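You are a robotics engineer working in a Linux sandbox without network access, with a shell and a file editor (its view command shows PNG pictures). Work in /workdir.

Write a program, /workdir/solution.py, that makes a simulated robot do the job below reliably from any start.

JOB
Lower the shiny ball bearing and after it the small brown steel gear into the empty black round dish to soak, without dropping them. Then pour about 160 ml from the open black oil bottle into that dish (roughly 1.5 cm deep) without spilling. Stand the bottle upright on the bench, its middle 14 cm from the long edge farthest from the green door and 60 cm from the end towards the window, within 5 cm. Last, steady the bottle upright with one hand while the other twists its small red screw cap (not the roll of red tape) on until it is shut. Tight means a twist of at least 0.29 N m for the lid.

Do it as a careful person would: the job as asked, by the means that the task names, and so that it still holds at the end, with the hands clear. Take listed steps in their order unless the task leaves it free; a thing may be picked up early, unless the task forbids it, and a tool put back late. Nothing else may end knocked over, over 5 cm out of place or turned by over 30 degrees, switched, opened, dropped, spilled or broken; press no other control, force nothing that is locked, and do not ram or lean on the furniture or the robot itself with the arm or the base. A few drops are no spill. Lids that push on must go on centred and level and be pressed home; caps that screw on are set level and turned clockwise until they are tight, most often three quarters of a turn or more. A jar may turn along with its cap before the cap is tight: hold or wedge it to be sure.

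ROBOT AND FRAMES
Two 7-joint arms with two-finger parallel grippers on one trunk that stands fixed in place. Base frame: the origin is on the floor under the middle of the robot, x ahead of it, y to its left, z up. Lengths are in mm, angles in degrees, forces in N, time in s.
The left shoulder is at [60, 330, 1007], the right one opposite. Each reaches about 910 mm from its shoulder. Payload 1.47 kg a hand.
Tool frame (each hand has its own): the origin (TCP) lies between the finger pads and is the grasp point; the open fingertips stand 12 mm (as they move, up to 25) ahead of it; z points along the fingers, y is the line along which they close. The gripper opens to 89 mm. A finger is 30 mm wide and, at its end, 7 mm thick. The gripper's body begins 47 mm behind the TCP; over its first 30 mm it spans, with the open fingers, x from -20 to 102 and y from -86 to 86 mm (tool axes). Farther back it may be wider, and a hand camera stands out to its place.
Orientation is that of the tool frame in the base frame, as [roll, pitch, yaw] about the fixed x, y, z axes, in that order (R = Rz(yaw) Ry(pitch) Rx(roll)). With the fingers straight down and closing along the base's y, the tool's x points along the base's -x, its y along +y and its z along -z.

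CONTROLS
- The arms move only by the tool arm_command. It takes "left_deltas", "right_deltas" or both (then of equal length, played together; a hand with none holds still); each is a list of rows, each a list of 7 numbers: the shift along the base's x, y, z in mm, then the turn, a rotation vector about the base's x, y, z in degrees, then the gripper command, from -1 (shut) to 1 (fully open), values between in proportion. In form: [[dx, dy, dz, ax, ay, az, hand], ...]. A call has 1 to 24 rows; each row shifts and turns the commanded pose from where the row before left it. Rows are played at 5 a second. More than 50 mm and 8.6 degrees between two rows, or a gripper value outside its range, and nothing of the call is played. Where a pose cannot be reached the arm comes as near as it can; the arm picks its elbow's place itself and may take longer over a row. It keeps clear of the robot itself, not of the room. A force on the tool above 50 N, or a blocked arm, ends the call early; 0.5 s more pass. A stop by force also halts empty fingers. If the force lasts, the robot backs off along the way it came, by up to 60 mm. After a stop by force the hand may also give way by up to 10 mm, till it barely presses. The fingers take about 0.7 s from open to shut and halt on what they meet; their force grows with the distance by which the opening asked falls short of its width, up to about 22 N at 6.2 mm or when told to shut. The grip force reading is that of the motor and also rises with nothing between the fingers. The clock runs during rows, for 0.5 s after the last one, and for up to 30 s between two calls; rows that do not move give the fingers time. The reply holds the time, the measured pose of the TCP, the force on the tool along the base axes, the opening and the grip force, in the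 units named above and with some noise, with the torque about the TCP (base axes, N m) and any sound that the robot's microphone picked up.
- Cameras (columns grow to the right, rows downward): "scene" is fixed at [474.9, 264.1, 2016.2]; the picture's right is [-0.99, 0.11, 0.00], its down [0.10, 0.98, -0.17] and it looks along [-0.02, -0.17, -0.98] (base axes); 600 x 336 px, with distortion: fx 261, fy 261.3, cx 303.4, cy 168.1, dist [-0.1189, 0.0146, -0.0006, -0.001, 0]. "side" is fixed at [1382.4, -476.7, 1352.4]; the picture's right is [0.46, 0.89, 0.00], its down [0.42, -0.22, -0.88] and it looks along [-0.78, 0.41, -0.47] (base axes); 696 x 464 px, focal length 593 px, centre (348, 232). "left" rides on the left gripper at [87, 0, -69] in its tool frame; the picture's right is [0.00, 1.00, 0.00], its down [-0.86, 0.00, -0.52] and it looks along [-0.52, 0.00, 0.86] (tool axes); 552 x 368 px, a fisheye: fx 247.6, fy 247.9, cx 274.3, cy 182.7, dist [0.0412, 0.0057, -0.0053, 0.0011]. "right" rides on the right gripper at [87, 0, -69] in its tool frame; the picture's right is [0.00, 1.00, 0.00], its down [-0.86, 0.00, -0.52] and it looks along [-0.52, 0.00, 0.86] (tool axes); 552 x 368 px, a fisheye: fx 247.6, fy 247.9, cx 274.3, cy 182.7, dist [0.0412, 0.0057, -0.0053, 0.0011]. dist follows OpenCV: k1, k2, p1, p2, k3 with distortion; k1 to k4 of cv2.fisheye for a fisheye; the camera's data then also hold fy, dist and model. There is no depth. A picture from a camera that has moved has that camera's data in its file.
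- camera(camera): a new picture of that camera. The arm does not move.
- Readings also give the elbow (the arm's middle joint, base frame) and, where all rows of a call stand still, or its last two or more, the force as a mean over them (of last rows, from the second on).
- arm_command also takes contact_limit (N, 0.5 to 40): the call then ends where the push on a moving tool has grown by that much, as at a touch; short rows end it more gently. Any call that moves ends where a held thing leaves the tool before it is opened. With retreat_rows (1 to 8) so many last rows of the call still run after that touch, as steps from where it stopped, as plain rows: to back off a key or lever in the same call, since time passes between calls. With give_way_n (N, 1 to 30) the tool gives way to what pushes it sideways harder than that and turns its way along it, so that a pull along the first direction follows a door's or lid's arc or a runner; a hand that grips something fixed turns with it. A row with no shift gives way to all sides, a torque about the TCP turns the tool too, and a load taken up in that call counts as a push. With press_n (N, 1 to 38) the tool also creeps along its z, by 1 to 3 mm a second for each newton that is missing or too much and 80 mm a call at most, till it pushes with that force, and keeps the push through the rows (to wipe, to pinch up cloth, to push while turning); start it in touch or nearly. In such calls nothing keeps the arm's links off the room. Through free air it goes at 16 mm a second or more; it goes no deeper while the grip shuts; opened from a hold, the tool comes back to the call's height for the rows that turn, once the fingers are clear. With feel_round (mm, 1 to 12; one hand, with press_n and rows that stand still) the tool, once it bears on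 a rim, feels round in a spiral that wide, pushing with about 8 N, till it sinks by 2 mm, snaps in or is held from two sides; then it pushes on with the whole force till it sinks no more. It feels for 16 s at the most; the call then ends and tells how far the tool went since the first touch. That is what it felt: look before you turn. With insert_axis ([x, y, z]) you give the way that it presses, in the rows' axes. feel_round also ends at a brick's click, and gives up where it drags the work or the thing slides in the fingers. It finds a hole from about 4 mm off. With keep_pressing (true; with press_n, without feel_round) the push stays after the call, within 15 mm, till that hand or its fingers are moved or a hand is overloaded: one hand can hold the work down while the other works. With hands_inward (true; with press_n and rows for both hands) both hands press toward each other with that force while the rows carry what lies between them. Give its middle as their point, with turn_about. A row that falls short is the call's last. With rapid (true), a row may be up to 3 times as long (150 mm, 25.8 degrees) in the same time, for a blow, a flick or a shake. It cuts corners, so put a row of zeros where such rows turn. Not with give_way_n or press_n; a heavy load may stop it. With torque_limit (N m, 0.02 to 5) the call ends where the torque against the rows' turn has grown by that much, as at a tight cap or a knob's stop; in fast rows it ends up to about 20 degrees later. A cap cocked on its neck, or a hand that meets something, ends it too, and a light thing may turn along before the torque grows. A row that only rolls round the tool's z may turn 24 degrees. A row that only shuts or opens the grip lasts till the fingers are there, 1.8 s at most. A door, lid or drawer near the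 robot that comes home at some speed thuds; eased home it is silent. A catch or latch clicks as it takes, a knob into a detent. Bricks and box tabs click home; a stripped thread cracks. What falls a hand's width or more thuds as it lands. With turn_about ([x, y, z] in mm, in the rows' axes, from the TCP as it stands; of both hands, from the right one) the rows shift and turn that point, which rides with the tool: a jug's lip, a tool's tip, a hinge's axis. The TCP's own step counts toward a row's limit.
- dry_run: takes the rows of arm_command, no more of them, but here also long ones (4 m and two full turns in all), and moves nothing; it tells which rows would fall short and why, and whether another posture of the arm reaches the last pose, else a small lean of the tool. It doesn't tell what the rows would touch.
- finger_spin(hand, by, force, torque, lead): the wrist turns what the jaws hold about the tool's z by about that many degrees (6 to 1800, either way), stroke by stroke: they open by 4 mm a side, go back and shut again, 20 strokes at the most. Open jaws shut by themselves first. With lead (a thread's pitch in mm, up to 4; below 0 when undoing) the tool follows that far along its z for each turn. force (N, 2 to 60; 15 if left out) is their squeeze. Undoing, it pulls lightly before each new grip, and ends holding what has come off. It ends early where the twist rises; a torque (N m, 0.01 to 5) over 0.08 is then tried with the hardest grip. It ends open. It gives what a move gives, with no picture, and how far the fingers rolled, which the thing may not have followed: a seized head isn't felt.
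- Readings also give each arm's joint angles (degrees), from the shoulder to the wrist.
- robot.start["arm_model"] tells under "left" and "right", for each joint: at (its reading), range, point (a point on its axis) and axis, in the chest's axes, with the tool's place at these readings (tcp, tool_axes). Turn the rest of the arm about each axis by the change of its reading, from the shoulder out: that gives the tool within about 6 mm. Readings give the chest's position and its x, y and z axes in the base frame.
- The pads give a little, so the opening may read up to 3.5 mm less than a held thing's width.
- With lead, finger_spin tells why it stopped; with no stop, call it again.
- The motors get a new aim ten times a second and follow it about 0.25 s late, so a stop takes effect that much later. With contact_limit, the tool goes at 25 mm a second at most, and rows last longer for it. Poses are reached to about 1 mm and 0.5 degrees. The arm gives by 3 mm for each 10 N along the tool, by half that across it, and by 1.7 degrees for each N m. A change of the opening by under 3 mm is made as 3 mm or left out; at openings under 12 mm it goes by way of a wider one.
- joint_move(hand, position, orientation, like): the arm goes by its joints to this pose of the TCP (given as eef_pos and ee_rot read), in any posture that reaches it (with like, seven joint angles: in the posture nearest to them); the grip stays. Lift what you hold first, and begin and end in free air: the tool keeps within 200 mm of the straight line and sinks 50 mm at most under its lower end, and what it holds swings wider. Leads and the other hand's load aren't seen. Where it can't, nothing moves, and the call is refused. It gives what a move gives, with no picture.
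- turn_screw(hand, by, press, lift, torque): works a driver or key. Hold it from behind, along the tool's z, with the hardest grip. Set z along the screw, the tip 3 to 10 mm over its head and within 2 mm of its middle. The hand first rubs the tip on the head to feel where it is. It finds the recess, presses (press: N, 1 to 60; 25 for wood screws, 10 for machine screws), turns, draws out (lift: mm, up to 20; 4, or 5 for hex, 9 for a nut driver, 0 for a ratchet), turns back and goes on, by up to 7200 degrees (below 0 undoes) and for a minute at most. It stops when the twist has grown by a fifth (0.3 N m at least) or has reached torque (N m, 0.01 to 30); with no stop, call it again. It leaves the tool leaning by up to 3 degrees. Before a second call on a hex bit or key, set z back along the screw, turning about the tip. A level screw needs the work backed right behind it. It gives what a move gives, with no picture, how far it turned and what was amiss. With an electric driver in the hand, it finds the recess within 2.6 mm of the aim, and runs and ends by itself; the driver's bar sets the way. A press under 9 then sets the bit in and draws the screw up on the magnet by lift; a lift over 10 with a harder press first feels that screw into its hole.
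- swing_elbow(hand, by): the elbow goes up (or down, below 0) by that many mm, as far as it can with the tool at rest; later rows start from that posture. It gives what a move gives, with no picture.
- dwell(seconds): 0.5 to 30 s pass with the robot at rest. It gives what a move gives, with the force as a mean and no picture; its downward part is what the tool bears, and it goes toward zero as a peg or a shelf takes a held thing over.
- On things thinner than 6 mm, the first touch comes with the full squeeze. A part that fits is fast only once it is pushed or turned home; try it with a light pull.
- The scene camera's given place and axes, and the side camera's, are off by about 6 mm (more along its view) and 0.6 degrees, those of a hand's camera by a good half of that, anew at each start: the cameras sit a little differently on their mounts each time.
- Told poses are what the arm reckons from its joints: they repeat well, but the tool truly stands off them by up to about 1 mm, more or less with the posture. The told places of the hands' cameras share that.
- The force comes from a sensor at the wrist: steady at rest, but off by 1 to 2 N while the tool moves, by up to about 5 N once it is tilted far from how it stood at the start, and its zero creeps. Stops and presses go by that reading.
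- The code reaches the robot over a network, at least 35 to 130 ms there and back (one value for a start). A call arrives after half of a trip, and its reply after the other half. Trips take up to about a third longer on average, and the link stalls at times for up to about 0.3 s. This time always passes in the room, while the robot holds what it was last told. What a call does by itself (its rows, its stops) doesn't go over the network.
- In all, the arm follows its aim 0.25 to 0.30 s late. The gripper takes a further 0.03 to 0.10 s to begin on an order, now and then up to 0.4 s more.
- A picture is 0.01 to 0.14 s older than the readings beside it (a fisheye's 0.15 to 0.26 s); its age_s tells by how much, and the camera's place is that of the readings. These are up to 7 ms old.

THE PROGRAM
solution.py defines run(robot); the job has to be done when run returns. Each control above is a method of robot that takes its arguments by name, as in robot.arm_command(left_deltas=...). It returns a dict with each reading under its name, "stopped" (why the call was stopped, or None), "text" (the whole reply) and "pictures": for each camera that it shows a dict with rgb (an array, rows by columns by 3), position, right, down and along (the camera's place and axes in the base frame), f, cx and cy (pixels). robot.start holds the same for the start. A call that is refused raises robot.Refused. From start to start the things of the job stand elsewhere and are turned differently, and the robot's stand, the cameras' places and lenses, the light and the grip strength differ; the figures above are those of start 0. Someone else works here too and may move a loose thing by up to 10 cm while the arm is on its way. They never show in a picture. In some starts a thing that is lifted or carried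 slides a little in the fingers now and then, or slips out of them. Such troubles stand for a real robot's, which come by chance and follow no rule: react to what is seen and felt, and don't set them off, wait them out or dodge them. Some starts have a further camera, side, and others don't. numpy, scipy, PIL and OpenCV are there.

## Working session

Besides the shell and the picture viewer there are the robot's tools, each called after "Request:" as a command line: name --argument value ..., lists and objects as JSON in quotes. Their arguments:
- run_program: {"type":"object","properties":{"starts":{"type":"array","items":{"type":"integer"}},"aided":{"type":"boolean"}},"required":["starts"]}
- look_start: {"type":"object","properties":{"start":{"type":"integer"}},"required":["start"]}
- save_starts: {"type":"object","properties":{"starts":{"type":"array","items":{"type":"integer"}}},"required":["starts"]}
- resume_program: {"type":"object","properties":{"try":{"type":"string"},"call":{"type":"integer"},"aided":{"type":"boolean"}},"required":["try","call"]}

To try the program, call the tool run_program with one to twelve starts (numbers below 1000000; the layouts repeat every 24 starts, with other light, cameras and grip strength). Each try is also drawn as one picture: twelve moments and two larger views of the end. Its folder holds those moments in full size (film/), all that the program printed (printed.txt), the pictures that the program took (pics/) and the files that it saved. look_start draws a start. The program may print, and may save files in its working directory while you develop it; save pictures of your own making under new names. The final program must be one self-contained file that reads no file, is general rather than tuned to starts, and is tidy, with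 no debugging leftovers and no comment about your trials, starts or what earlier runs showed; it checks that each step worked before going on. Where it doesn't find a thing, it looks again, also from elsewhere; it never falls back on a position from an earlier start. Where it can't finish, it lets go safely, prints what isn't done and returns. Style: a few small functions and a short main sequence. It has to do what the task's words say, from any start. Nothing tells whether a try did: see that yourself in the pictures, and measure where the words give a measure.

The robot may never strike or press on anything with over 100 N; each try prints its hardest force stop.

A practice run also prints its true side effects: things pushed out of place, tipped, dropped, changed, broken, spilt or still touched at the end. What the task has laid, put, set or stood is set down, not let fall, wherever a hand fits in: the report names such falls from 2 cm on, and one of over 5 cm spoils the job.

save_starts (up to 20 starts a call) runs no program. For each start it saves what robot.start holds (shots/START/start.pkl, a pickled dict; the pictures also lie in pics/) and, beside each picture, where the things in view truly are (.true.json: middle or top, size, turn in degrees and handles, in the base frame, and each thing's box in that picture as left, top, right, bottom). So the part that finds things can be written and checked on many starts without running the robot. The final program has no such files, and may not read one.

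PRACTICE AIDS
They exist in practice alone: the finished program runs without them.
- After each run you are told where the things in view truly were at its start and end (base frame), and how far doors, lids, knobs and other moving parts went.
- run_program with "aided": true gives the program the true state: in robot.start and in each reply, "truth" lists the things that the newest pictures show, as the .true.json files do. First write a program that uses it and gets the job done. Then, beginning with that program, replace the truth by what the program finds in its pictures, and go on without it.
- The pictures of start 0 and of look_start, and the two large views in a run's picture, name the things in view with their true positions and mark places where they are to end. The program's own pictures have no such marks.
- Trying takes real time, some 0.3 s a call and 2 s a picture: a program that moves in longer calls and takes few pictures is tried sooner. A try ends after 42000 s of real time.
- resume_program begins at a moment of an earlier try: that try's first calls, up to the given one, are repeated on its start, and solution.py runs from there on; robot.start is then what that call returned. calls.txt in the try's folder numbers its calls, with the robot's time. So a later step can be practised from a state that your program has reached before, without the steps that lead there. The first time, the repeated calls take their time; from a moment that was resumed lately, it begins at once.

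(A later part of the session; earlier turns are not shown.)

Request:
run_program --starts '[48,49,50,52,56,58,62,64,70]' --aided true

```text
start 48: the program ran to its end; ended at 476 s after 307 calls; force stops 0; side effects: none; picture: runs/013_start48/film.png
truly, at the start (base frame, mm): new ball bearing middle [505.0, -246.0, 755.0], turned -34.0 degrees; black parts dish middle [785.0, -95.0, 773.0], turned 90.0 degrees; steel gear middle [612.0, -182.0, 756.0], turned 148.0 degrees; oil bottle middle [568.0, 215.0, 861.0], turned 136.0 degrees; bare back strip top [580.0, 100.0, 750.0], turned 90.0 degrees; lid middle [550.0, -150.0, 761.0], turned 90.0 degrees
truly, at the end (base frame, mm): new ball bearing middle [808.0, -88.0, 759.0], turned -27.0 degrees; black parts dish middle [785.0, -95.0, 773.0], turned 90.0 degrees; steel gear middle [769.0, -101.0, 760.0], turned 152.0 degrees; oil bottle middle [588.0, -10.0, 861.0], turned 126.0 degrees; bare back strip top [580.0, 100.0, 750.0], turned 90.0 degrees; tester dial middle [874.0, 535.0, 788.0], turned to 0.0 degrees (shut 0.0, open 110.0); yellow tester middle [860.0, 535.0, 766.0], turned 90.0 degrees; cooler motor shaft middle [893.0, 358.0, 810.0], turned to -0.0 degrees (shut 0.0, open 360.0); red test probe middle [830.0, 598.0, 756.0], turned -180.0 degrees
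truly, parts that move: tester dial turns from 0 (shut) to 110 (open) degrees: 0 at the start, 0 to 0 on the way, 0 at the end; cooler motor shaft turns from 0 (shut) to 360 (open) degrees: -0 at the start, -0 to -0 on the way, -0 at the end

start 49: the program ran to its end; ended at 579 s after 414 calls; force stops 0; side effects: none; picture: runs/013_start49/film.png
truly, at the start (base frame, mm): new ball bearing middle [760.0, -168.0, 755.0], turned 108.0 degrees; black parts dish middle [883.0, -101.0, 773.0], turned 12.0 degrees; steel gear middle [748.0, -247.0, 756.0], turned -146.0 degrees; oil bottle middle [725.0, 293.0, 861.0], turned -68.0 degrees; bare back strip top [680.0, 150.0, 750.0], turned 90.0 degrees
truly, at the end (base frame, mm): new ball bearing middle [907.0, -94.0, 759.0], turned 111.0 degrees; black parts dish middle [883.0, -101.0, 773.0], turned 12.0 degrees; steel gear middle [867.0, -106.0, 760.0], turned -137.0 degrees; oil bottle middle [691.0, 52.0, 861.0], turned 149.0 degrees; bare back strip top [680.0, 150.0, 750.0], turned 90.0 degrees
truly, parts that move: tester dial turns from 0 (shut) to 110 (open) degrees: 0 at the start, 0 to 0 on the way, 0 at the end; cooler motor shaft turns from 0 (shut) to 360 (open) degrees: -0 at the start, -0 to -0 on the way, -0 at the end
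Not done: capping the bottle (the cap could not be put on).

start 50: the program ran to its end; ended at 463 s after 289 calls; force stops 0; side effects: none; picture: runs/013_start50/film.png
truly, at the start (base frame, mm): new ball bearing middle [695.0, 114.0, 755.0], turned 92.0 degrees; black parts dish middle [819.0, -201.0, 773.0], turned 101.0 degrees; steel gear middle [661.0, -294.0, 756.0], turned -74.0 degrees; oil bottle middle [637.0, 334.0, 861.0], turned -37.0 degrees; bare back strip top [630.0, 100.0, 750.0], turned 90.0 degrees
truly, at the end (base frame, mm): new ball bearing middle [843.0, -196.0, 759.0], turned 67.0 degrees; black parts dish middle [819.0, -201.0, 773.0], turned 101.0 degrees; steel gear middle [803.0, -203.0, 760.0], turned -67.0 degrees; oil bottle middle [640.0, -4.0, 861.0], turned -38.0 degrees; bare back strip top [630.0, 100.0, 750.0], turned 90.0 degrees
truly, parts that move: cooler motor shaft turns from 0 (shut) to 360 (open) degrees: -0 at the start, -0 to -0 on the way, -0 at the end; tester dial turns from 0 (shut) to 110 (open) degrees: 0 at the start, 0 to 0 on the way, 0 at the end

start 52: the program ran to its end; ended at 599 s after 416 calls; force stops 0; side effects: none; picture: runs/013_start52/film.png
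truly, at the start (base frame, mm): new ball bearing middle [736.0, -257.0, 755.0], turned -86.0 degrees; black parts dish middle [858.0, -131.0, 773.0], turned -113.0 degrees; steel gear middle [672.0, -299.0, 756.0], turned -162.0 degrees; oil bottle middle [646.0, -51.0, 861.0], turned 114.0 degrees; bare back strip top [630.0, 50.0, 750.0], turned 90.0 degrees
truly, at the end (base frame, mm): new ball bearing middle [884.0, -123.0, 759.0], turned -77.0 degrees; black parts dish middle [858.0, -131.0, 773.0], turned -113.0 degrees; steel gear middle [844.0, -134.0, 760.0], turned -151.0 degrees; oil bottle middle [634.0, -58.0, 861.0], turned 140.0 degrees; bare back strip top [630.0, 50.0, 750.0], turned 90.0 degrees; lid middle [600.0, -200.0, 761.0], turned 90.0 degrees
truly, parts that move: tester dial turns from 0 (shut) to 110 (open) degrees: 0 at the start, 0 to 0 on the way, 0 at the end; cooler motor shaft turns from 0 (shut) to 360 (open) degrees: -0 at the start, -0 to -0 on the way, -0 at the end
Not done: capping the bottle (the cap could not be put on).

start 56: the program ran to its end; ended at 557 s after 388 calls; force stops 0; side effects: none; picture: runs/013_start56/film.png
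truly, at the start (base frame, mm): new ball bearing middle [649.0, -391.0, 755.0], turned 155.0 degrees; black parts dish middle [792.0, -173.0, 773.0], turned -15.0 degrees; steel gear middle [599.0, -25.0, 756.0], turned 3.0 degrees; oil bottle middle [490.0, 24.0, 861.0], turned -96.0 degrees; bare back strip top [580.0, 50.0, 750.0], turned 90.0 degrees; lid middle [550.0, -200.0, 761.0], turned 90.0 degrees
truly, at the end (base frame, mm): new ball bearing middle [814.0, -168.0, 759.0], turned 174.0 degrees; black parts dish middle [792.0, -173.0, 773.0], turned -15.0 degrees; steel gear middle [773.0, -177.0, 760.0], turned -14.0 degrees; oil bottle middle [592.0, -45.0, 861.0], turned 138.0 degrees; bare back strip top [580.0, 50.0, 750.0], turned 90.0 degrees; lid middle [550.0, -200.0, 761.0], turned 90.0 degrees; tester dial middle [874.0, 485.0, 788.0], turned to 0.0 degrees (shut 0.0, open 110.0); yellow tester middle [860.0, 485.0, 766.0], turned 90.0 degrees; red test probe middle [830.0, 548.0, 756.0], turned 180.0 degrees; black test probe middle [830.0, 572.0, 756.0], turned 180.0 degrees
truly, parts that move: tester dial turns from 0 (shut) to 110 (open) degrees: 0 at the start, 0 to 0 on the way, 0 at the end; cooler motor shaft turns from 0 (shut) to 360 (open) degrees: -0 at the start, -0 to -0 on the way, -0 at the end
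Not done: capping the bottle (the cap could not be put on).

start 58: the program ran to its end; ended at 661 s after 468 calls; force stops 0; side effects: none; picture: runs/013_start58/film.png
truly, at the start (base frame, mm): new ball bearing middle [630.0, -323.0, 755.0], turned -147.0 degrees; black parts dish middle [730.0, -192.0, 773.0], turned 71.0 degrees; steel gear middle [575.0, -62.0, 756.0], turned -125.0 degrees; oil bottle middle [663.0, 333.0, 861.0], turned -32.0 degrees; bare back strip top [580.0, 100.0, 750.0], turned 90.0 degrees; lid middle [550.0, -150.0, 761.0], turned 90.0 degrees
truly, at the end (base frame, mm): new ball bearing middle [752.0, -187.0, 759.0], turned -137.0 degrees; black parts dish middle [730.0, -192.0, 773.0], turned 71.0 degrees; steel gear middle [711.0, -195.0, 760.0], turned -141.0 degrees; oil bottle middle [587.0, 4.0, 861.0], turned -37.0 degrees; bare back strip top [580.0, 100.0, 750.0], turned 90.0 degrees; tester dial middle [874.0, 535.0, 788.0], turned to 0.0 degrees (shut 0.0, open 110.0); yellow tester middle [860.0, 535.0, 766.0], turned 90.0 degrees; cooler motor shaft middle [893.0, 357.0, 810.0], turned to -0.0 degrees (shut 0.0, open 360.0); red test probe middle [830.0, 598.0, 756.0], turned 180.0 degrees
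truly, parts that move: tester dial turns from 0 (shut) to 110 (open) degrees: 0 at the start, 0 to 0 on the way, 0 at the end; cooler motor shaft turns from 0 (shut) to 360 (open) degrees: -0 at the start, -0 to -0 on the way, -0 at the end
Not done: capping the bottle (the cap could not be put on).

start 62: the program ran to its end; ended at 37 s after 30 calls; force stops 0; side effects: none; picture: runs/013_start62/film.png
truly, at the start (base frame, mm): new ball bearing middle [738.0, -296.0, 755.0], turned -84.0 degrees; black parts dish middle [891.0, -144.0, 773.0], turned 56.0 degrees; steel gear middle [637.0, -286.0, 756.0], turned 122.0 degrees; oil bottle middle [630.0, -9.0, 861.0], turned -51.0 degrees; bare back strip top [680.0, 100.0, 750.0], turned 90.0 degrees
truly, at the end (base frame, mm): new ball bearing middle [738.0, -296.0, 755.0], turned -84.0 degrees; black parts dish middle [891.0, -144.0, 773.0], turned 56.0 degrees; steel gear middle [637.0, -286.0, 756.0], turned 122.0 degrees; oil bottle middle [630.0, -9.0, 861.0], turned -51.0 degrees; bare back strip top [680.0, 100.0, 750.0], turned 90.0 degrees
truly, parts that move: cooler motor shaft turns from 0 (shut) to 360 (open) degrees: -0 at the start, -0 to -0 on the way, -0 at the end; tester dial turns from 0 (shut) to 110 (open) degrees: 0 at the start, 0 to 0 on the way, 0 at the end
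Not done: lowering the bearing, lowering the gear, pouring the oil, standing the bottle in its place, capping the bottle (the bearing is out of reach).

start 64: the program ran to its end; ended at 484 s after 281 calls; force stops 0; side effects: none; picture: runs/013_start64/film.png
truly, at the start (base frame, mm): new ball bearing middle [745.0, 110.0, 755.0], turned 160.0 degrees; black parts dish middle [869.0, -96.0, 773.0], turned 105.0 degrees; steel gear middle [755.0, -300.0, 756.0], turned -120.0 degrees; oil bottle middle [794.0, 364.0, 861.0], turned -51.0 degrees; bare back strip top [680.0, 100.0, 750.0], turned 90.0 degrees
truly, at the end (base frame, mm): new ball bearing middle [892.0, -89.0, 759.0], turned 144.0 degrees; black parts dish middle [869.0, -96.0, 773.0], turned 105.0 degrees; steel gear middle [852.0, -101.0, 760.0], turned -107.0 degrees; oil bottle middle [692.0, -16.0, 861.0], turned -49.0 degrees; bare back strip top [680.0, 100.0, 750.0], turned 90.0 degrees
truly, parts that move: tester dial turns from 0 (shut) to 110 (open) degrees: 0 at the start, 0 to 0 on the way, 0 at the end; cooler motor shaft turns from 0 (shut) to 360 (open) degrees: -0 at the start, -0 to -0 on the way, -0 at the end

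start 70: the program ran to its end; ended at 644 s after 448 calls; force stops 0; side effects: none; picture: runs/013_start70/film.png
truly, at the start (base frame, mm): new ball bearing middle [585.0, 46.0, 755.0], turned -81.0 degrees; black parts dish middle [850.0, 50.0, 773.0], turned 90.0 degrees; steel gear middle [791.0, -208.0, 756.0], turned -122.0 degrees; oil bottle middle [608.0, 369.0, 861.0], turned -39.0 degrees; bare back strip top [680.0, 150.0, 750.0], turned 90.0 degrees
truly, at the end (base frame, mm): new ball bearing middle [853.0, 50.0, 759.0], turned -91.0 degrees; black parts dish middle [829.0, 39.0, 773.0], turned 89.0 degrees; steel gear middle [818.0, 32.0, 760.0], turned -107.0 degrees; oil bottle middle [692.0, 40.0, 861.0], turned -35.0 degrees; bare back strip top [680.0, 150.0, 750.0], turned 90.0 degrees
truly, parts that move: cooler motor shaft turns from 0 (shut) to 360 (open) degrees: -0 at the start, -0 to -0 on the way, -0 at the end; tester dial turns from 0 (shut) to 110 (open) degrees: 0 at the start, 0 to 0 on the way, 0 at the end
Not done: capping the bottle (the cap could not be put on).
```

```bash
cd /workdir; for s in 48 49 52; do echo == $s; grep -E "^(SEE|SURVEY|MOUNT|OK|FAIL|WEIGHT|POUR)" runs/013_start$s/log.txt | grep -v "^SURVEY outline 0.[0-3]" | sed 's/tilt 0.0//; s/  */ /g' | cut -c1-150 | head -90; done
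```

```text
== 48
SURVEY bench [ 453. -600. 750.] 0.0
SURVEY outline 0.6 [569.5 215. 750. ] -45.0 err [ 1.5 -0. ] tyaw 136.0 tilt 0 z 750.0
SURVEY dish 0.73 [ 787.92 -100.16 750. ] err [ 2.9 -5.2] tyaw 90.0 tilt 0 z 750.0
SURVEY cap 0.76 [ 551.66 -151.25 750. ] err [ 1.7 -1.2] tyaw 90.0 tilt 0 z 750.0
SURVEY bearing 0.44 None 
SURVEY bench [ 453. -600. 750.] 0.0
SURVEY bearing 0.47 None 
SURVEY bench [ 453. -600. 750.] 0.0
SURVEY bearing 0.6 [ 507.18 -248.28 750. ] err [ 2.2 -2.3] tyaw -34.0 tilt 0 z 750.0
SURVEY gear 0.89 [ 612.45 -184.54 750. ] err [ 0.4 -2.5] tyaw 148.0 tilt 0 z 750.0
SEE lower_part/pick/calibrate bearing 0.97 [ 505.19 -246.62 750. ] moved 2.6 err [ 0.2 -0.6] tyaw -34.0 tilt 0 z 750.0
SEE lower_part/pick/calibrate bearing 0.97 [ 505.25 -246.46 750. ] moved 0.17 err [ 0.3 -0.5] tyaw -34.0 tilt 0 z 750.0
SEE lower_part/pick/calibrate bearing 0.98 [ 505.15 -246.53 750. ] moved 0.12 err [ 0.2 -0.5] tyaw -34.0 tilt 0 z 750.0
SEE lower_part/pick/calibrate bearing 0.98 [ 505.22 -247.44 750. ] moved 0.92 err [ 0.2 -1.4] tyaw -34.0 tilt 0 z 750.0
SEE lower_part/pick/calibrate bearing 0.97 [ 505.18 -246.88 750. ] moved 0.57 err [ 0.2 -0.9] tyaw -34.0 tilt 0 z 750.0
MOUNT [-0.04 -0.27 1.19 -0.12 -0.03 0. ]
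SEE lower_part/pick/spot bearing 0.97 [ 505.8 -246.99 750. ] moved 0.63 err [ 0.8 -1. ] tyaw -34.0 tilt 0 z 750.0
OK pick
SEE lower_part/carry_to_dish/spot dish 0.92 [785.3 -96.32 750. ] moved 4.65 err [ 0.3 -1.3] tyaw 90.0 tilt 0 z 750.0
OK put
SEE lower_part/carry_to_dish/spot bearing 0.98 [808.79 -89.14 754. ] moved 0.67 err [ 0.8 -1.1] tyaw -27.0 tilt 0 z 754.0
SEE lower_part/carry_to_dish/spot dish 0.76 [785.66 -95.64 750. ] moved 0.77 err [ 0.7 -0.6] tyaw 90.0 tilt 0 z 750.0
OK carry_to_dish
SEE lower_part/pick/spot gear 0.97 [ 613.37 -183.4 750. ] moved 1.46 err [ 1.4 -1.4] tyaw 148.0 tilt 0 z 750.0
OK pick
SEE lower_part/carry_to_dish/spot dish 0.62 [784.79 -96.64 750. ] moved 1.32 err [-0.2 -1.6] tyaw 90.0 tilt 0 z 750.0
SEE lower_part/carry_to_dish/spot bearing 0.98 [807.77 -89.8 754. ] moved 0.53 err [-0.2 -1.8] tyaw -27.0 tilt 0 z 754.0
OK put
SEE lower_part/carry_to_dish/spot gear 0.82 [ 769.34 -102.2 754. ] moved 0.75 err [ 0.3 -1.2] tyaw 152.0 tilt 0 z 754.0
SEE lower_part/carry_to_dish/spot dish 0.88 [784.75 -96.83 750. ] moved 0.19 err [-0.3 -1.8] tyaw 90.0 tilt 0 z 750.0
OK carry_to_dish
SURVEY bench [ 453. -600. 750.] 0.0
SURVEY outline 0.59 [571.5 214.5 750. ] -48.0 err [ 3.5 -0.5] tyaw 136.0 tilt 0 z 750.0
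SURVEY dish 0.71 [787.78 -99.73 750. ] err [ 2.8 -4.7] tyaw 90.0 tilt 0 z 750.0
SURVEY cap 0.75 [ 551.76 -151.35 750. ] err [ 1.8 -1.3] tyaw 90.0 tilt 0 z 750.0
SEE shift_bottle/carry_by_neck/calibrate bottle 0.72 [571.88 214.76 750. ] moved 0.45 err [ 3.9 -0.2] tyaw 136.0 tilt 0 z 750.0
SEE shift_bottle/carry_by_neck/calibrate bottle 0.92 [570.78 210.71 750. ] moved 4.19 err [ 2.8 -4.3] tyaw 136.0 tilt 0 z 750.0
SEE shift_bottle/carry_by_neck/calibrate bottle 0.95 [569.87 208.42 750. ] moved 2.47 err [ 1.9 -6.6] tyaw 136.0 tilt 0 z 750.0
SEE shift_bottle/carry_by_neck/calibrate bottle 0.96 [569.53 221.22 750. ] moved 12.81 err [1.5 6.2] tyaw 136.0 tilt 0 z 750.0
SEE shift_bottle/carry_by_neck/calibrate bottle 0.78 [568.34 221.77 750. ] moved 1.31 err [0.3 6.8] tyaw 136.0 tilt 0 z 750.0
MOUNT [-3.99 1.29 -7.42 -0.37 -0.05 0.02]
SEE shift_bottle/carry_by_neck/spot bottle 0.96 [569.4 213.7 750. ] moved 8.14 err [ 1.4 -1.3] tyaw 136.0 tilt 0 z 750.0
SEE shift_bottle/carry_by_neck/spot bottle 0.94 [578.78 104.59 750. ] moved 0.88 err [ 0.8 -1.4] tyaw -137.0 tilt 0 z 750.0
OK carry_by_neck
SEE outline 0.74 [571.28 96.09 750. ] 48.02 err [-6.7 -9.9] tyaw -137.0 tilt 0 z 750.0
SEE outline 0.79 [581.78 106.59 750. ] 44.52 err [3.8 0.6] tyaw -137.0 tilt 0 z 750.0
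OK grasp_body
WEIGHT 2.85
SEE pour/watch_dish/spot dish 0.85 [786.03 -99.4 750. ] moved 1.79 err [ 1. -4.4] tyaw 90.0 tilt 0 z 750.0
POUR 1.56 tilt 70.0 felt 0.0
SEE shift_bottle/carry_by_neck/spot bottle 0.89 [582.11 106.01 750. ] moved 0.66 err [ 1.1 -1. ] tyaw -137.0 tilt 0 z 750.0
SEE shift_bottle/carry_by_neck/spot bottle 0.96 [5.9352e+02 6.2000e-01 7.5000e+02] moved 0.82 err [ 0.5 -1.4] tyaw 139.0 tilt 0 z 750.0
OK carry_by_neck
SEE outline 0.71 [606.02 -1.88 750. ] -34.26 err [13. -3.9] tyaw 139.0 tilt 0 z 750.0
SEE outline 0.83 [5.8002e+02 6.2000e-01 7.5000e+02] -54.26 err [-13. -1.4] tyaw 139.0 tilt 0 z 750.0
OK grasp_body
SEE cap_bottle/pick/spot cap 0.95 [ 551.95 -151.41 750. ] moved 0.2 err [ 2. -1.4] tyaw 90.0 tilt 0 z 750.0
OK pick
SEE cap_bottle/seat_cap/spot bottle 0.86 [589.26 -9.66 750. ] moved 13.82 err [ 0.3 -1.7] tyaw 133.0 tilt 0 z 750.0
SEE cap_bottle/seat_cap/spot bottle 0.79 [590.22 -10.08 750. ] moved 1.05 err [ 1.2 -2.1] tyaw 133.0 tilt 0 z 750.0
OK seat_cap
OK twist_cap
== 49
SURVEY bench [ 549. -549. 750.] 0.0
SURVEY outline 0.64 [726. 292. 750.] -71.5 err [ 1. -1.] tyaw -68.0 tilt 0 z 750.0
SURVEY outline 0.64 [726. 292. 750.] -71.0 err [ 1. -1.] tyaw -68.0 tilt 0 z 750.0
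SURVEY outline 0.42 [726. 309.5 750. ] -71.5 err [ 1. 16.5] tyaw -68.0 tilt 0 z 750.0
SURVEY dish 0.68 [ 882.51 -108.85 750. ] err [-0.5 -7.9] tyaw 12.0 tilt 0 z 750.0
SURVEY cap 0.78 [ 648.07 -101.79 750. ] err [-1.9 -1.8] tyaw 90.0 tilt 0 z 750.0
SURVEY bearing 0.79 [ 755.91 -170.95 750. ] err [-4.1 -2.9] tyaw 108.0 tilt 0 z 750.0
SURVEY gear 0.9 [ 741.97 -251.39 750. ] err [-6. -4.4] tyaw -146.0 tilt 0 z 750.0
SEE lower_part/pick/calibrate bearing 0.96 [ 756.07 -170.52 750. ] moved 0.45 err [-3.9 -2.5] tyaw 108.0 tilt 0 z 750.0
SEE lower_part/pick/calibrate bearing 0.95 [ 755.35 -167.75 750. ] moved 2.87 err [-4.6 0.3] tyaw 108.0 tilt 0 z 750.0
SEE lower_part/pick/calibrate bearing 0.98 [ 756.27 -167.87 750. ] moved 0.92 err [-3.7 0.1] tyaw 108.0 tilt 0 z 750.0
SEE lower_part/pick/calibrate bearing 0.98 [ 758.92 -170.69 750. ] moved 3.87 err [-1.1 -2.7] tyaw 108.0 tilt 0 z 750.0
SEE lower_part/pick/calibrate bearing 0.98 [ 758.8 -171.68 750. ] moved 1.0 err [-1.2 -3.7] tyaw 108.0 tilt 0 z 750.0
MOUNT [ 3.27 -0.75 -2.74 0.21 0.23 0.02]
SEE lower_part/pick/spot bearing 0.97 [ 759.43 -168.27 750. ] moved 3.47 err [-0.6 -0.3] tyaw 108.0 tilt 0 z 750.0
OK pick
SEE lower_part/carry_to_dish/spot dish 0.91 [ 883.13 -100.63 750. ] moved 8.25 err [0.1 0.4] tyaw 12.0 tilt 0 z 750.0
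OK put
SEE lower_part/carry_to_dish/spot bearing 0.98 [905.96 -94.1 754. ] moved 0.3 err [-1. -0.1] tyaw 111.0 tilt 0 z 754.0
SEE lower_part/carry_to_dish/spot dish 0.41 None moved None 
FAIL carry_to_dish
SURVEY bench [ 549. -549. 750.] 0.0
SURVEY outline 0.7 [726. 293. 750.] -70.0 err [ 1. -0.] tyaw -68.0 tilt 0 z 750.0
SURVEY outline 0.69 [726. 292.5 750. ] -70.0 err [ 1. -0.5] tyaw -68.0 tilt 0 z 750.0
SURVEY outline 0.4 [724. 309.5 750. ] -66.5 err [-1. 16.5] tyaw -68.0 tilt 0 z 750.0
SURVEY dish 0.65 [ 884.88 -107.14 750. ] err [ 1.9 -6.1] tyaw 12.0 tilt 0 z 750.0
SURVEY bearing 0.69 [908.93 -96.95 750. ] err [ 1.9 -3. ] tyaw 111.0 tilt 0 z 754.0
SEE lower_part/pick/spot gear 0.94 [ 747.78 -247.53 750. ] moved 6.97 err [-0.2 -0.5] tyaw -146.0 tilt 0 z 750.0
OK pick
SEE lower_part/carry_to_dish/spot dish 0.77 [ 882.09 -101.39 750. ] moved 6.39 err [-0.9 -0.4] tyaw 12.0 tilt 0 z 750.0
SEE lower_part/carry_to_dish/spot bearing 0.98 [904.94 -95. 754. ] moved 0.28 err [-2.1 -1. ] tyaw 111.0 tilt 0 z 754.0
OK put
SEE lower_part/carry_to_dish/spot gear 0.89 [ 865.58 -105.67 754. ] moved 0.84 err [-1.4 0.3] tyaw -137.0 tilt 0 z 754.0
SEE lower_part/carry_to_dish/spot dish 0.92 [ 881.9 -100.93 750. ] moved 0.5 err [-1.1 0.1] tyaw 12.0 tilt 0 z 750.0
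OK carry_to_dish
SURVEY bench [ 549. -546. 750.] 0.0
SURVEY outline 0.7 [726.5 292.5 750. ] -69.0 err [ 1.5 -0.5] tyaw -68.0 tilt 0 z 750.0
SURVEY outline 0.7 [726. 293. 750.] -70.0 err [ 1. -0.] tyaw -68.0 tilt 0 z 750.0
SURVEY dish 0.67 [ 883.95 -106.02 750. ] err [ 1. -5.] tyaw 12.0 tilt 0 z 750.0
SURVEY cap 0.76 [ 648.92 -101.2 750. ] err [-1.1 -1.2] tyaw 90.0 tilt 0 z 750.0
SEE shift_bottle/carry_by_neck/calibrate bottle 0.74 [725.03 292.98 750. ] moved 0.97 err [ 0. -0.] tyaw -68.0 tilt 0 z 750.0
SEE shift_bottle/carry_by_neck/calibrate bottle 0.81 [723. 288.91 750. ] moved 4.55 err [-2. -4.1] tyaw -68.0 tilt 0 z 750.0
SEE shift_bottle/carry_by_neck/calibrate bottle 0.88 [724.06 289.24 750. ] moved 1.11 err [-0.9 -3.8] tyaw -68.0 tilt 0 z 750.0
SEE shift_bottle/carry_by_neck/calibrate bottle 0.78 [724.6 298.63 750. ] moved 9.4 err [-0.4 5.6] tyaw -68.0 tilt 0 z 750.0
SEE shift_bottle/carry_by_neck/calibrate bottle 0.82 [723.93 298.57 750. ] moved 0.67 err [-1.1 5.6] tyaw -68.0 tilt 0 z 750.0
MOUNT [-4.1 0.67 -4.74 0.32 0.05 -0.07]
SEE shift_bottle/carry_by_neck/spot bottle 0.95 [725.27 293.4 750. ] moved 5.34 err [0.3 0.4] tyaw -68.0 tilt 0 z 750.0
SEE shift_bottle/carry_by_neck/spot bottle 0.95 [672.69 159.54 750. ] moved 1.42 err [-0.3 0.5] tyaw -140.0 tilt 0 z 750.0
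OK carry_by_neck
SEE outline 0.75 [664.19 151.04 750. ] 46.03 err [-8.8 -8. ] tyaw -140.0 tilt 0 z 750.0
SEE outline 0.8 [676.19 159.04 750. ] 38.53 err [3.2 0. ] tyaw -140.0 tilt 0 z 750.0
OK grasp_body
WEIGHT 2.52
SEE pour/watch_dish/spot dish 0.85 [885.36 -99.72 750. ] moved 6.45 err [2.4 1.3] tyaw 12.0 tilt 0 z 750.0
POUR 1.56 tilt 70.0 felt 0.0
SEE shift_bottle/carry_by_neck/spot bottle 0.86 [673.99 157.84 750. ] moved 2.51 err [-2. -1.2] tyaw -140.0 tilt 0 z 750.0
SEE shift_bottle/carry_by_neck/spot bottle 0.75 [690.09 54.11 750. ] moved 1.1 err [-0.9 2.1] tyaw 149.0 tilt 0 z 750.0
OK carry_by_neck
SEE outline 0.75 [679.59 59.61 750. ] -30.19 err [-11.4 7.6] tyaw 149.0 tilt 0 z 750.0
SEE outline 0.85 [670.59 50.11 750. ] -47.69 err [-20.4 -1.9] tyaw 149.0 tilt 0 z 750.0
FAIL grasp_body
SURVEY bench [ 549. -546. 750.] 0.0
SURVEY outline 0.58 [688. 45. 750.] -28.5 err [-3. -7.] tyaw 149.0 tilt 0 z 750.0
SURVEY outline 0.56 [687.5 55. 750. ] -32.5 err [-3.5 3. ] tyaw 149.0 tilt 0 z 750.0
SURVEY cap 0.76 [647.57 -99.78 750. ] err [-2.4 0.2] tyaw 90.0 tilt 0 z 750.0
SEE outline 0.71 [685.5 52.5 750. ] -34.5 err [-5.5 0.5] tyaw 149.0 tilt 0 z 750.0
SEE outline 0.67 [668.5 49.5 750. ] -46.5 err [-22.5 -2.5] tyaw 149.0 tilt 0 z 750.0
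FAIL grasp_body
SURVEY bench [ 549. -546. 750.] 0.0
SURVEY outline 0.58 [688. 44. 750.] -28.5 err [-3. -8.] tyaw 149.0 tilt 0 z 750.0
SURVEY outline 0.56 [687.5 55. 750. ] -32.5 err [-3.5 3. ] tyaw 149.0 tilt 0 z 750.0
SURVEY cap 0.77 [647.5 -99.76 750. ] err [-2.5 0.2] tyaw 90.0 tilt 0 z 750.0
SEE outline 0.7 [686.5 52. 750. ] -35.0 err [-4.5 0. ] tyaw 149.0 tilt 0 z 750.0
SEE outline 0.68 [688.5 64. 750. ] -18.5 err [-2.5 12. ] tyaw 149.0 tilt 0 z 750.0
FAIL grasp_body
SURVEY bench [ 549. -546. 750.] 0.0
SURVEY outline 0.57 [688. 45.5 750. ] -29.0 err [-3. -6.5] tyaw 149.0 tilt 0 z 750.0
SURVEY outline 0.57 [687.5 55. 750. ] -31.0 err [-3.5 3. ] tyaw 149.0 tilt 0 z 750.0
SURVEY cap 0.75 [647.4 -99.71 750. ] err [-2.6 0.3] tyaw 90.0 tilt 0 z 750.0
SEE outline 0.73 [685. 53.5 750. ] -34.5 err [-6. 1.5] tyaw 149.0 tilt 0 z 750.0
SEE outline 0.75 [672.5 52. 750. ] -41.0 err [-18.5 0. ] tyaw 149.0 tilt 0 z 750.0
FAIL grasp_body
SURVEY bench [ 549. -546. 750.] 0.0
SURVEY outline 0.57 [688. 45. 750.] -27.5 err [-3. -7.] tyaw 149.0 tilt 0 z 750.0
SURVEY outline 0.57 [687.5 55. 750. ] -32.0 err [-3.5 3. ] tyaw 149.0 tilt 0 z 750.0
SURVEY cap 0.77 [647.64 -99.58 750. ] err [-2.4 0.4] tyaw 90.0 tilt 0 z 750.0
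SEE outline 0.73 [671.5 61. 750. ] -23.0 err [-19.5 9. ] tyaw 149.0 tilt 0 z 750.0
FAIL grasp_body
SURVEY bench [ 546. -546. 750.] 0.0
SURVEY outline 0.57 [688. 54.5 750. ] -31.5 err [-3. 2.5] tyaw 149.0 tilt 0 z 750.0
== 52
SURVEY bench [ 501. -657. 750.] 0.0
SURVEY outline 0.65 [645.5 -52.5 750. ] -69.0 err [-0.5 -1.5] tyaw 114.0 tilt 0 z 750.0
SURVEY outline 0.52 [642.5 -48.5 750. ] -67.0 err [-3.5 2.5] tyaw 114.0 tilt 0 z 750.0
SURVEY dish 0.6 [ 859.29 -137.13 750. ] err [ 1.3 -6.1] tyaw -113.0 tilt 0 z 750.0
SURVEY cap 0.72 [ 598.13 -201.05 750. ] err [-1.9 -1.1] tyaw 90.0 tilt 0 z 750.0
SURVEY bearing 0.88 [ 733.52 -258.66 750. ] err [-2.5 -1.7] tyaw -86.0 tilt 0 z 750.0
SURVEY gear 0.89 [ 668.56 -301.97 750. ] err [-3.4 -3. ] tyaw -162.0 tilt 0 z 750.0
SEE shift_bottle/carry_by_neck/calibrate bottle 0.81 [648.23 -50.76 750. ] moved 3.23 err [2.2 0.2] tyaw 114.0 tilt 0 z 750.0
SEE shift_bottle/carry_by_neck/calibrate bottle 0.91 [645.43 -54.28 750. ] moved 4.49 err [-0.6 -3.3] tyaw 114.0 tilt 0 z 750.0
SEE shift_bottle/carry_by_neck/calibrate bottle 0.95 [644.03 -56.67 750. ] moved 2.78 err [-2. -5.7] tyaw 114.0 tilt 0 z 750.0
SEE shift_bottle/carry_by_neck/calibrate bottle 0.89 [648.11 -45.5 750. ] moved 11.89 err [2.1 5.5] tyaw 114.0 tilt 0 z 750.0
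SEE shift_bottle/carry_by_neck/calibrate bottle 0.77 [647.66 -44.21 750. ] moved 1.37 err [1.7 6.8] tyaw 114.0 tilt 0 z 750.0
MOUNT [-2.73 0.31 -8.39 -0.57 -0.12 0.06]
SEE shift_bottle/carry_by_neck/spot bottle 0.73 [641.3 -44.94 750. ] moved 6.41 err [-4.7 6.1] tyaw 114.0 tilt 0 z 750.0
SEE shift_bottle/carry_by_neck/spot bottle 0.71 [650.1 33.16 750. ] moved 9.1 err [-1.9 -0.8] tyaw -177.0 tilt 0 z 750.0
OK carry_by_neck
SEE lower_part/pick/calibrate bearing 0.98 [ 733.94 -258.45 750. ] moved 0.46 err [-2.1 -1.5] tyaw -86.0 tilt 0 z 750.0
SEE lower_part/pick/calibrate bearing 0.98 [ 733.04 -256.52 750. ] moved 2.13 err [-3. 0.5] tyaw -86.0 tilt 0 z 750.0
SEE lower_part/pick/calibrate bearing 0.98 [ 732.99 -256.37 750. ] moved 0.15 err [-3. 0.6] tyaw -86.0 tilt 0 z 750.0
SEE lower_part/pick/calibrate bearing 0.99 [ 735.89 -259.7 750. ] moved 4.41 err [-0.1 -2.7] tyaw -86.0 tilt 0 z 750.0
SEE lower_part/pick/calibrate bearing 0.98 [ 735.9 -259.44 750. ] moved 0.26 err [-0.1 -2.4] tyaw -86.0 tilt 0 z 750.0
MOUNT [ 1.39 -1.59 1.62 -0.01 0.01 0.02]
SEE lower_part/pick/spot bearing 0.98 [ 735.22 -256.73 750. ] moved 2.8 err [-0.8 0.3] tyaw -86.0 tilt 0 z 750.0
OK pick
SEE lower_part/carry_to_dish/spot dish 0.76 [ 859.05 -129.25 750. ] moved 7.89 err [1.1 1.8] tyaw -113.0 tilt 0 z 750.0
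OK put
SEE lower_part/carry_to_dish/spot bearing 0.98 [ 882.87 -122.83 754. ] moved 0.78 err [-1.1 0.2] tyaw -77.0 tilt 0 z 754.0
SEE lower_part/carry_to_dish/spot dish 0.44 None moved None 
FAIL carry_to_dish
SURVEY bench [ 492. -654. 750.] 0.0
SURVEY outline 0.56 [648.5 34. 750. ] 6.0 err [-3.5 -0. ] tyaw -177.0 tilt 0 z 750.0
SURVEY outline 0.58 [650. 32. 750.] 8.0 err [-2. -2.] tyaw -177.0 tilt 0 z 750.0
SURVEY dish 0.56 [ 856.06 -144.13 750. ] err [ -1.9 -13.1] tyaw -113.0 tilt 0 z 750.0
SURVEY bearing 0.76 [ 883.29 -123.59 750. ] err [-0.7 -0.6] tyaw -77.0 tilt 0 z 754.0
SEE lower_part/pick/spot gear 0.92 [ 672.35 -298.99 750. ] moved 4.82 err [0.3 0. ] tyaw -162.0 tilt 0 z 750.0
OK pick
SEE lower_part/carry_to_dish/spot dish 0.61 [ 858.13 -130.46 750. ] moved 13.82 err [0.1 0.5] tyaw -113.0 tilt 0 z 750.0
SEE lower_part/carry_to_dish/spot bearing 0.99 [ 883.41 -122.52 754. ] moved 2.92 err [-0.6 0.5] tyaw -77.0 tilt 0 z 754.0
OK put
SEE lower_part/carry_to_dish/spot gear 0.87 [ 843.8 -133.92 754. ] moved 1.26 err [-0.2 0.1] tyaw -151.0 tilt 0 z 754.0
SEE lower_part/carry_to_dish/spot dish 0.85 [ 856.31 -130.92 750. ] moved 1.87 err [-1.7 0.1] tyaw -113.0 tilt 0 z 750.0
OK carry_to_dish
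SURVEY bench [ 492. -654. 750.] 0.0
SURVEY outline 0.56 [648.5 33. 750. ] 8.0 err [-3.5 -1. ] tyaw -177.0 tilt 0 z 750.0
SURVEY outline 0.56 [649.5 32.5 750. ] 8.0 err [-2.5 -1.5] tyaw -177.0 tilt 0 z 750.0
SURVEY dish 0.6 [ 856.17 -140.04 750. ] err [-1.8 -9. ] tyaw -113.0 tilt 0 z 750.0
SURVEY cap 0.74 [ 596.15 -201.44 750. ] err [-3.9 -1.4] tyaw 90.0 tilt 0 z 750.0
SEE shift_bottle/carry_by_neck/spot bottle 0.97 [652.01 32.71 750. ] moved 2.52 err [ 0. -1.3] tyaw -177.0 tilt 0 z 750.0
SEE shift_bottle/carry_by_neck/spot bottle 0.96 [617.03 51.57 750. ] moved 0.57 err [ 1. -0.4] tyaw -151.0 tilt 0 z 750.0
OK carry_by_neck
SEE outline 0.75 [607.03 46.57 750. ] 24.37 err [-9. -5.4] tyaw -151.0 tilt 0 z 750.0
SEE outline 0.82 [616.53 51.07 750. ] 27.87 err [ 0.5 -0.9] tyaw -151.0 tilt 0 z 750.0
OK grasp_body
WEIGHT 3.16
SEE pour/watch_dish/spot dish 0.77 [ 855.53 -132.22 750. ] moved 7.85 err [-2.5 -1.2] tyaw -113.0 tilt 0 z 750.0
POUR 1.56 tilt 70.0 felt 0.0
SEE shift_bottle/carry_by_neck/spot bottle 0.76 [614.55 53.59 750. ] moved 3.2 err [-2.4 -0.4] tyaw -151.0 tilt 0 z 750.0
SEE shift_bottle/carry_by_neck/spot bottle 0.83 [633.01 -57.6 750. ] moved 3.74 err [-1. 0.4] tyaw 140.0 tilt 0 z 750.0
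OK carry_by_neck
SEE outline 0.66 [618.51 -45.6 750. ] -45.37 err [-15.5 12.4] tyaw 140.0 tilt 0 z 750.0
FAIL grasp_body
SURVEY bench [ 492. -654. 750.] 0.0
SURVEY outline 0.67 [632. -56. 750.] -42.0 err [-2. 2.] tyaw 140.0 tilt 0 z 750.0
SURVEY outline 0.42 [628.5 -45.5 750. ] -27.0 err [-5.5 12.5] tyaw 140.0 tilt 0 z 750.0
SURVEY outline 0.67 [632.5 -56.5 750. ] -42.0 err [-1.5 1.5] tyaw 140.0 tilt 0 z 750.0
SURVEY cap 0.7 [ 598.55 -200.34 750. ] err [-1.4 -0.3] tyaw 90.0 tilt 0 z 750.0
SEE outline 0.67 [618.5 -45.5 750. ] -43.0 err [-15.5 12.5] tyaw 140.0 tilt 0 z 750.0
FAIL grasp_body
SURVEY bench [ 492. -654. 750.] 0.0
SURVEY outline 0.68 [631.5 -56.5 750. ] -41.0 err [-2.5 1.5] tyaw 140.0 tilt 0 z 750.0
SURVEY outline 0.42 [628.5 -44.5 750. ] -18.5 err [-5.5 13.5] tyaw 140.0 tilt 0 z 750.0
SURVEY outline 0.68 [632. -56.5 750. ] -41.5 err [-2. 1.5] tyaw 140.0 tilt 0 z 750.0
SURVEY cap 0.72 [ 598.56 -200.49 750. ] err [-1.4 -0.5] tyaw 90.0 tilt 0 z 750.0
SEE outline 0.63 [618. -46. 750.] -45.5 err [-16. 12.] tyaw 140.0 tilt 0 z 750.0
FAIL grasp_body
SURVEY bench [ 495. -654. 750.] 0.0
SURVEY outline 0.68 [632. -56.5 750. ] -42.0 err [-2. 1.5] tyaw 140.0 tilt 0 z 750.0
SURVEY outline 0.68 [632. -56.5 750. ] -42.5 err [-2. 1.5] tyaw 140.0 tilt 0 z 750.0
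SURVEY cap 0.71 [ 598.85 -200.36 750. ] err [-1.2 -0.4] tyaw 90.0 tilt 0 z 750.0
SEE outline 0.7 [619. -45.5 750. ] -43.5 err [-15. 12.5] tyaw 140.0 tilt 0 z 750.0
FAIL grasp_body
SURVEY bench [ 495. -654. 750.] 0.0
SURVEY outline 0.68 [632. -56.5 750. ] -41.5 err [-2. 1.5] tyaw 140.0 tilt 0 z 750.0
SURVEY outline 0.67 [632. -56.5 750. ] -41.5 err [-2. 1.5] tyaw 140.0 tilt 0 z 750.0
SURVEY cap 0.72 [ 598.73 -200.42 750. ] err [-1.3 -0.4] tyaw 90.0 tilt 0 z 750.0
SEE outline 0.66 [617.5 -45.5 750. ] -46.0 err [-16.5 12.5] tyaw 140.0 tilt 0 z 750.0
FAIL grasp_body
SURVEY bench [ 495. -654. 750.] 0.0
SURVEY outline 0.67 [632. -56.5 750. ] -41.5 err [-2. 1.5] tyaw 140.0 tilt 0 z 750.0
SURVEY outline 0.67 [632. -56.5 750. ] -42.5 err [-2. 1.5] tyaw 140.0 tilt 0 z 750.0
```

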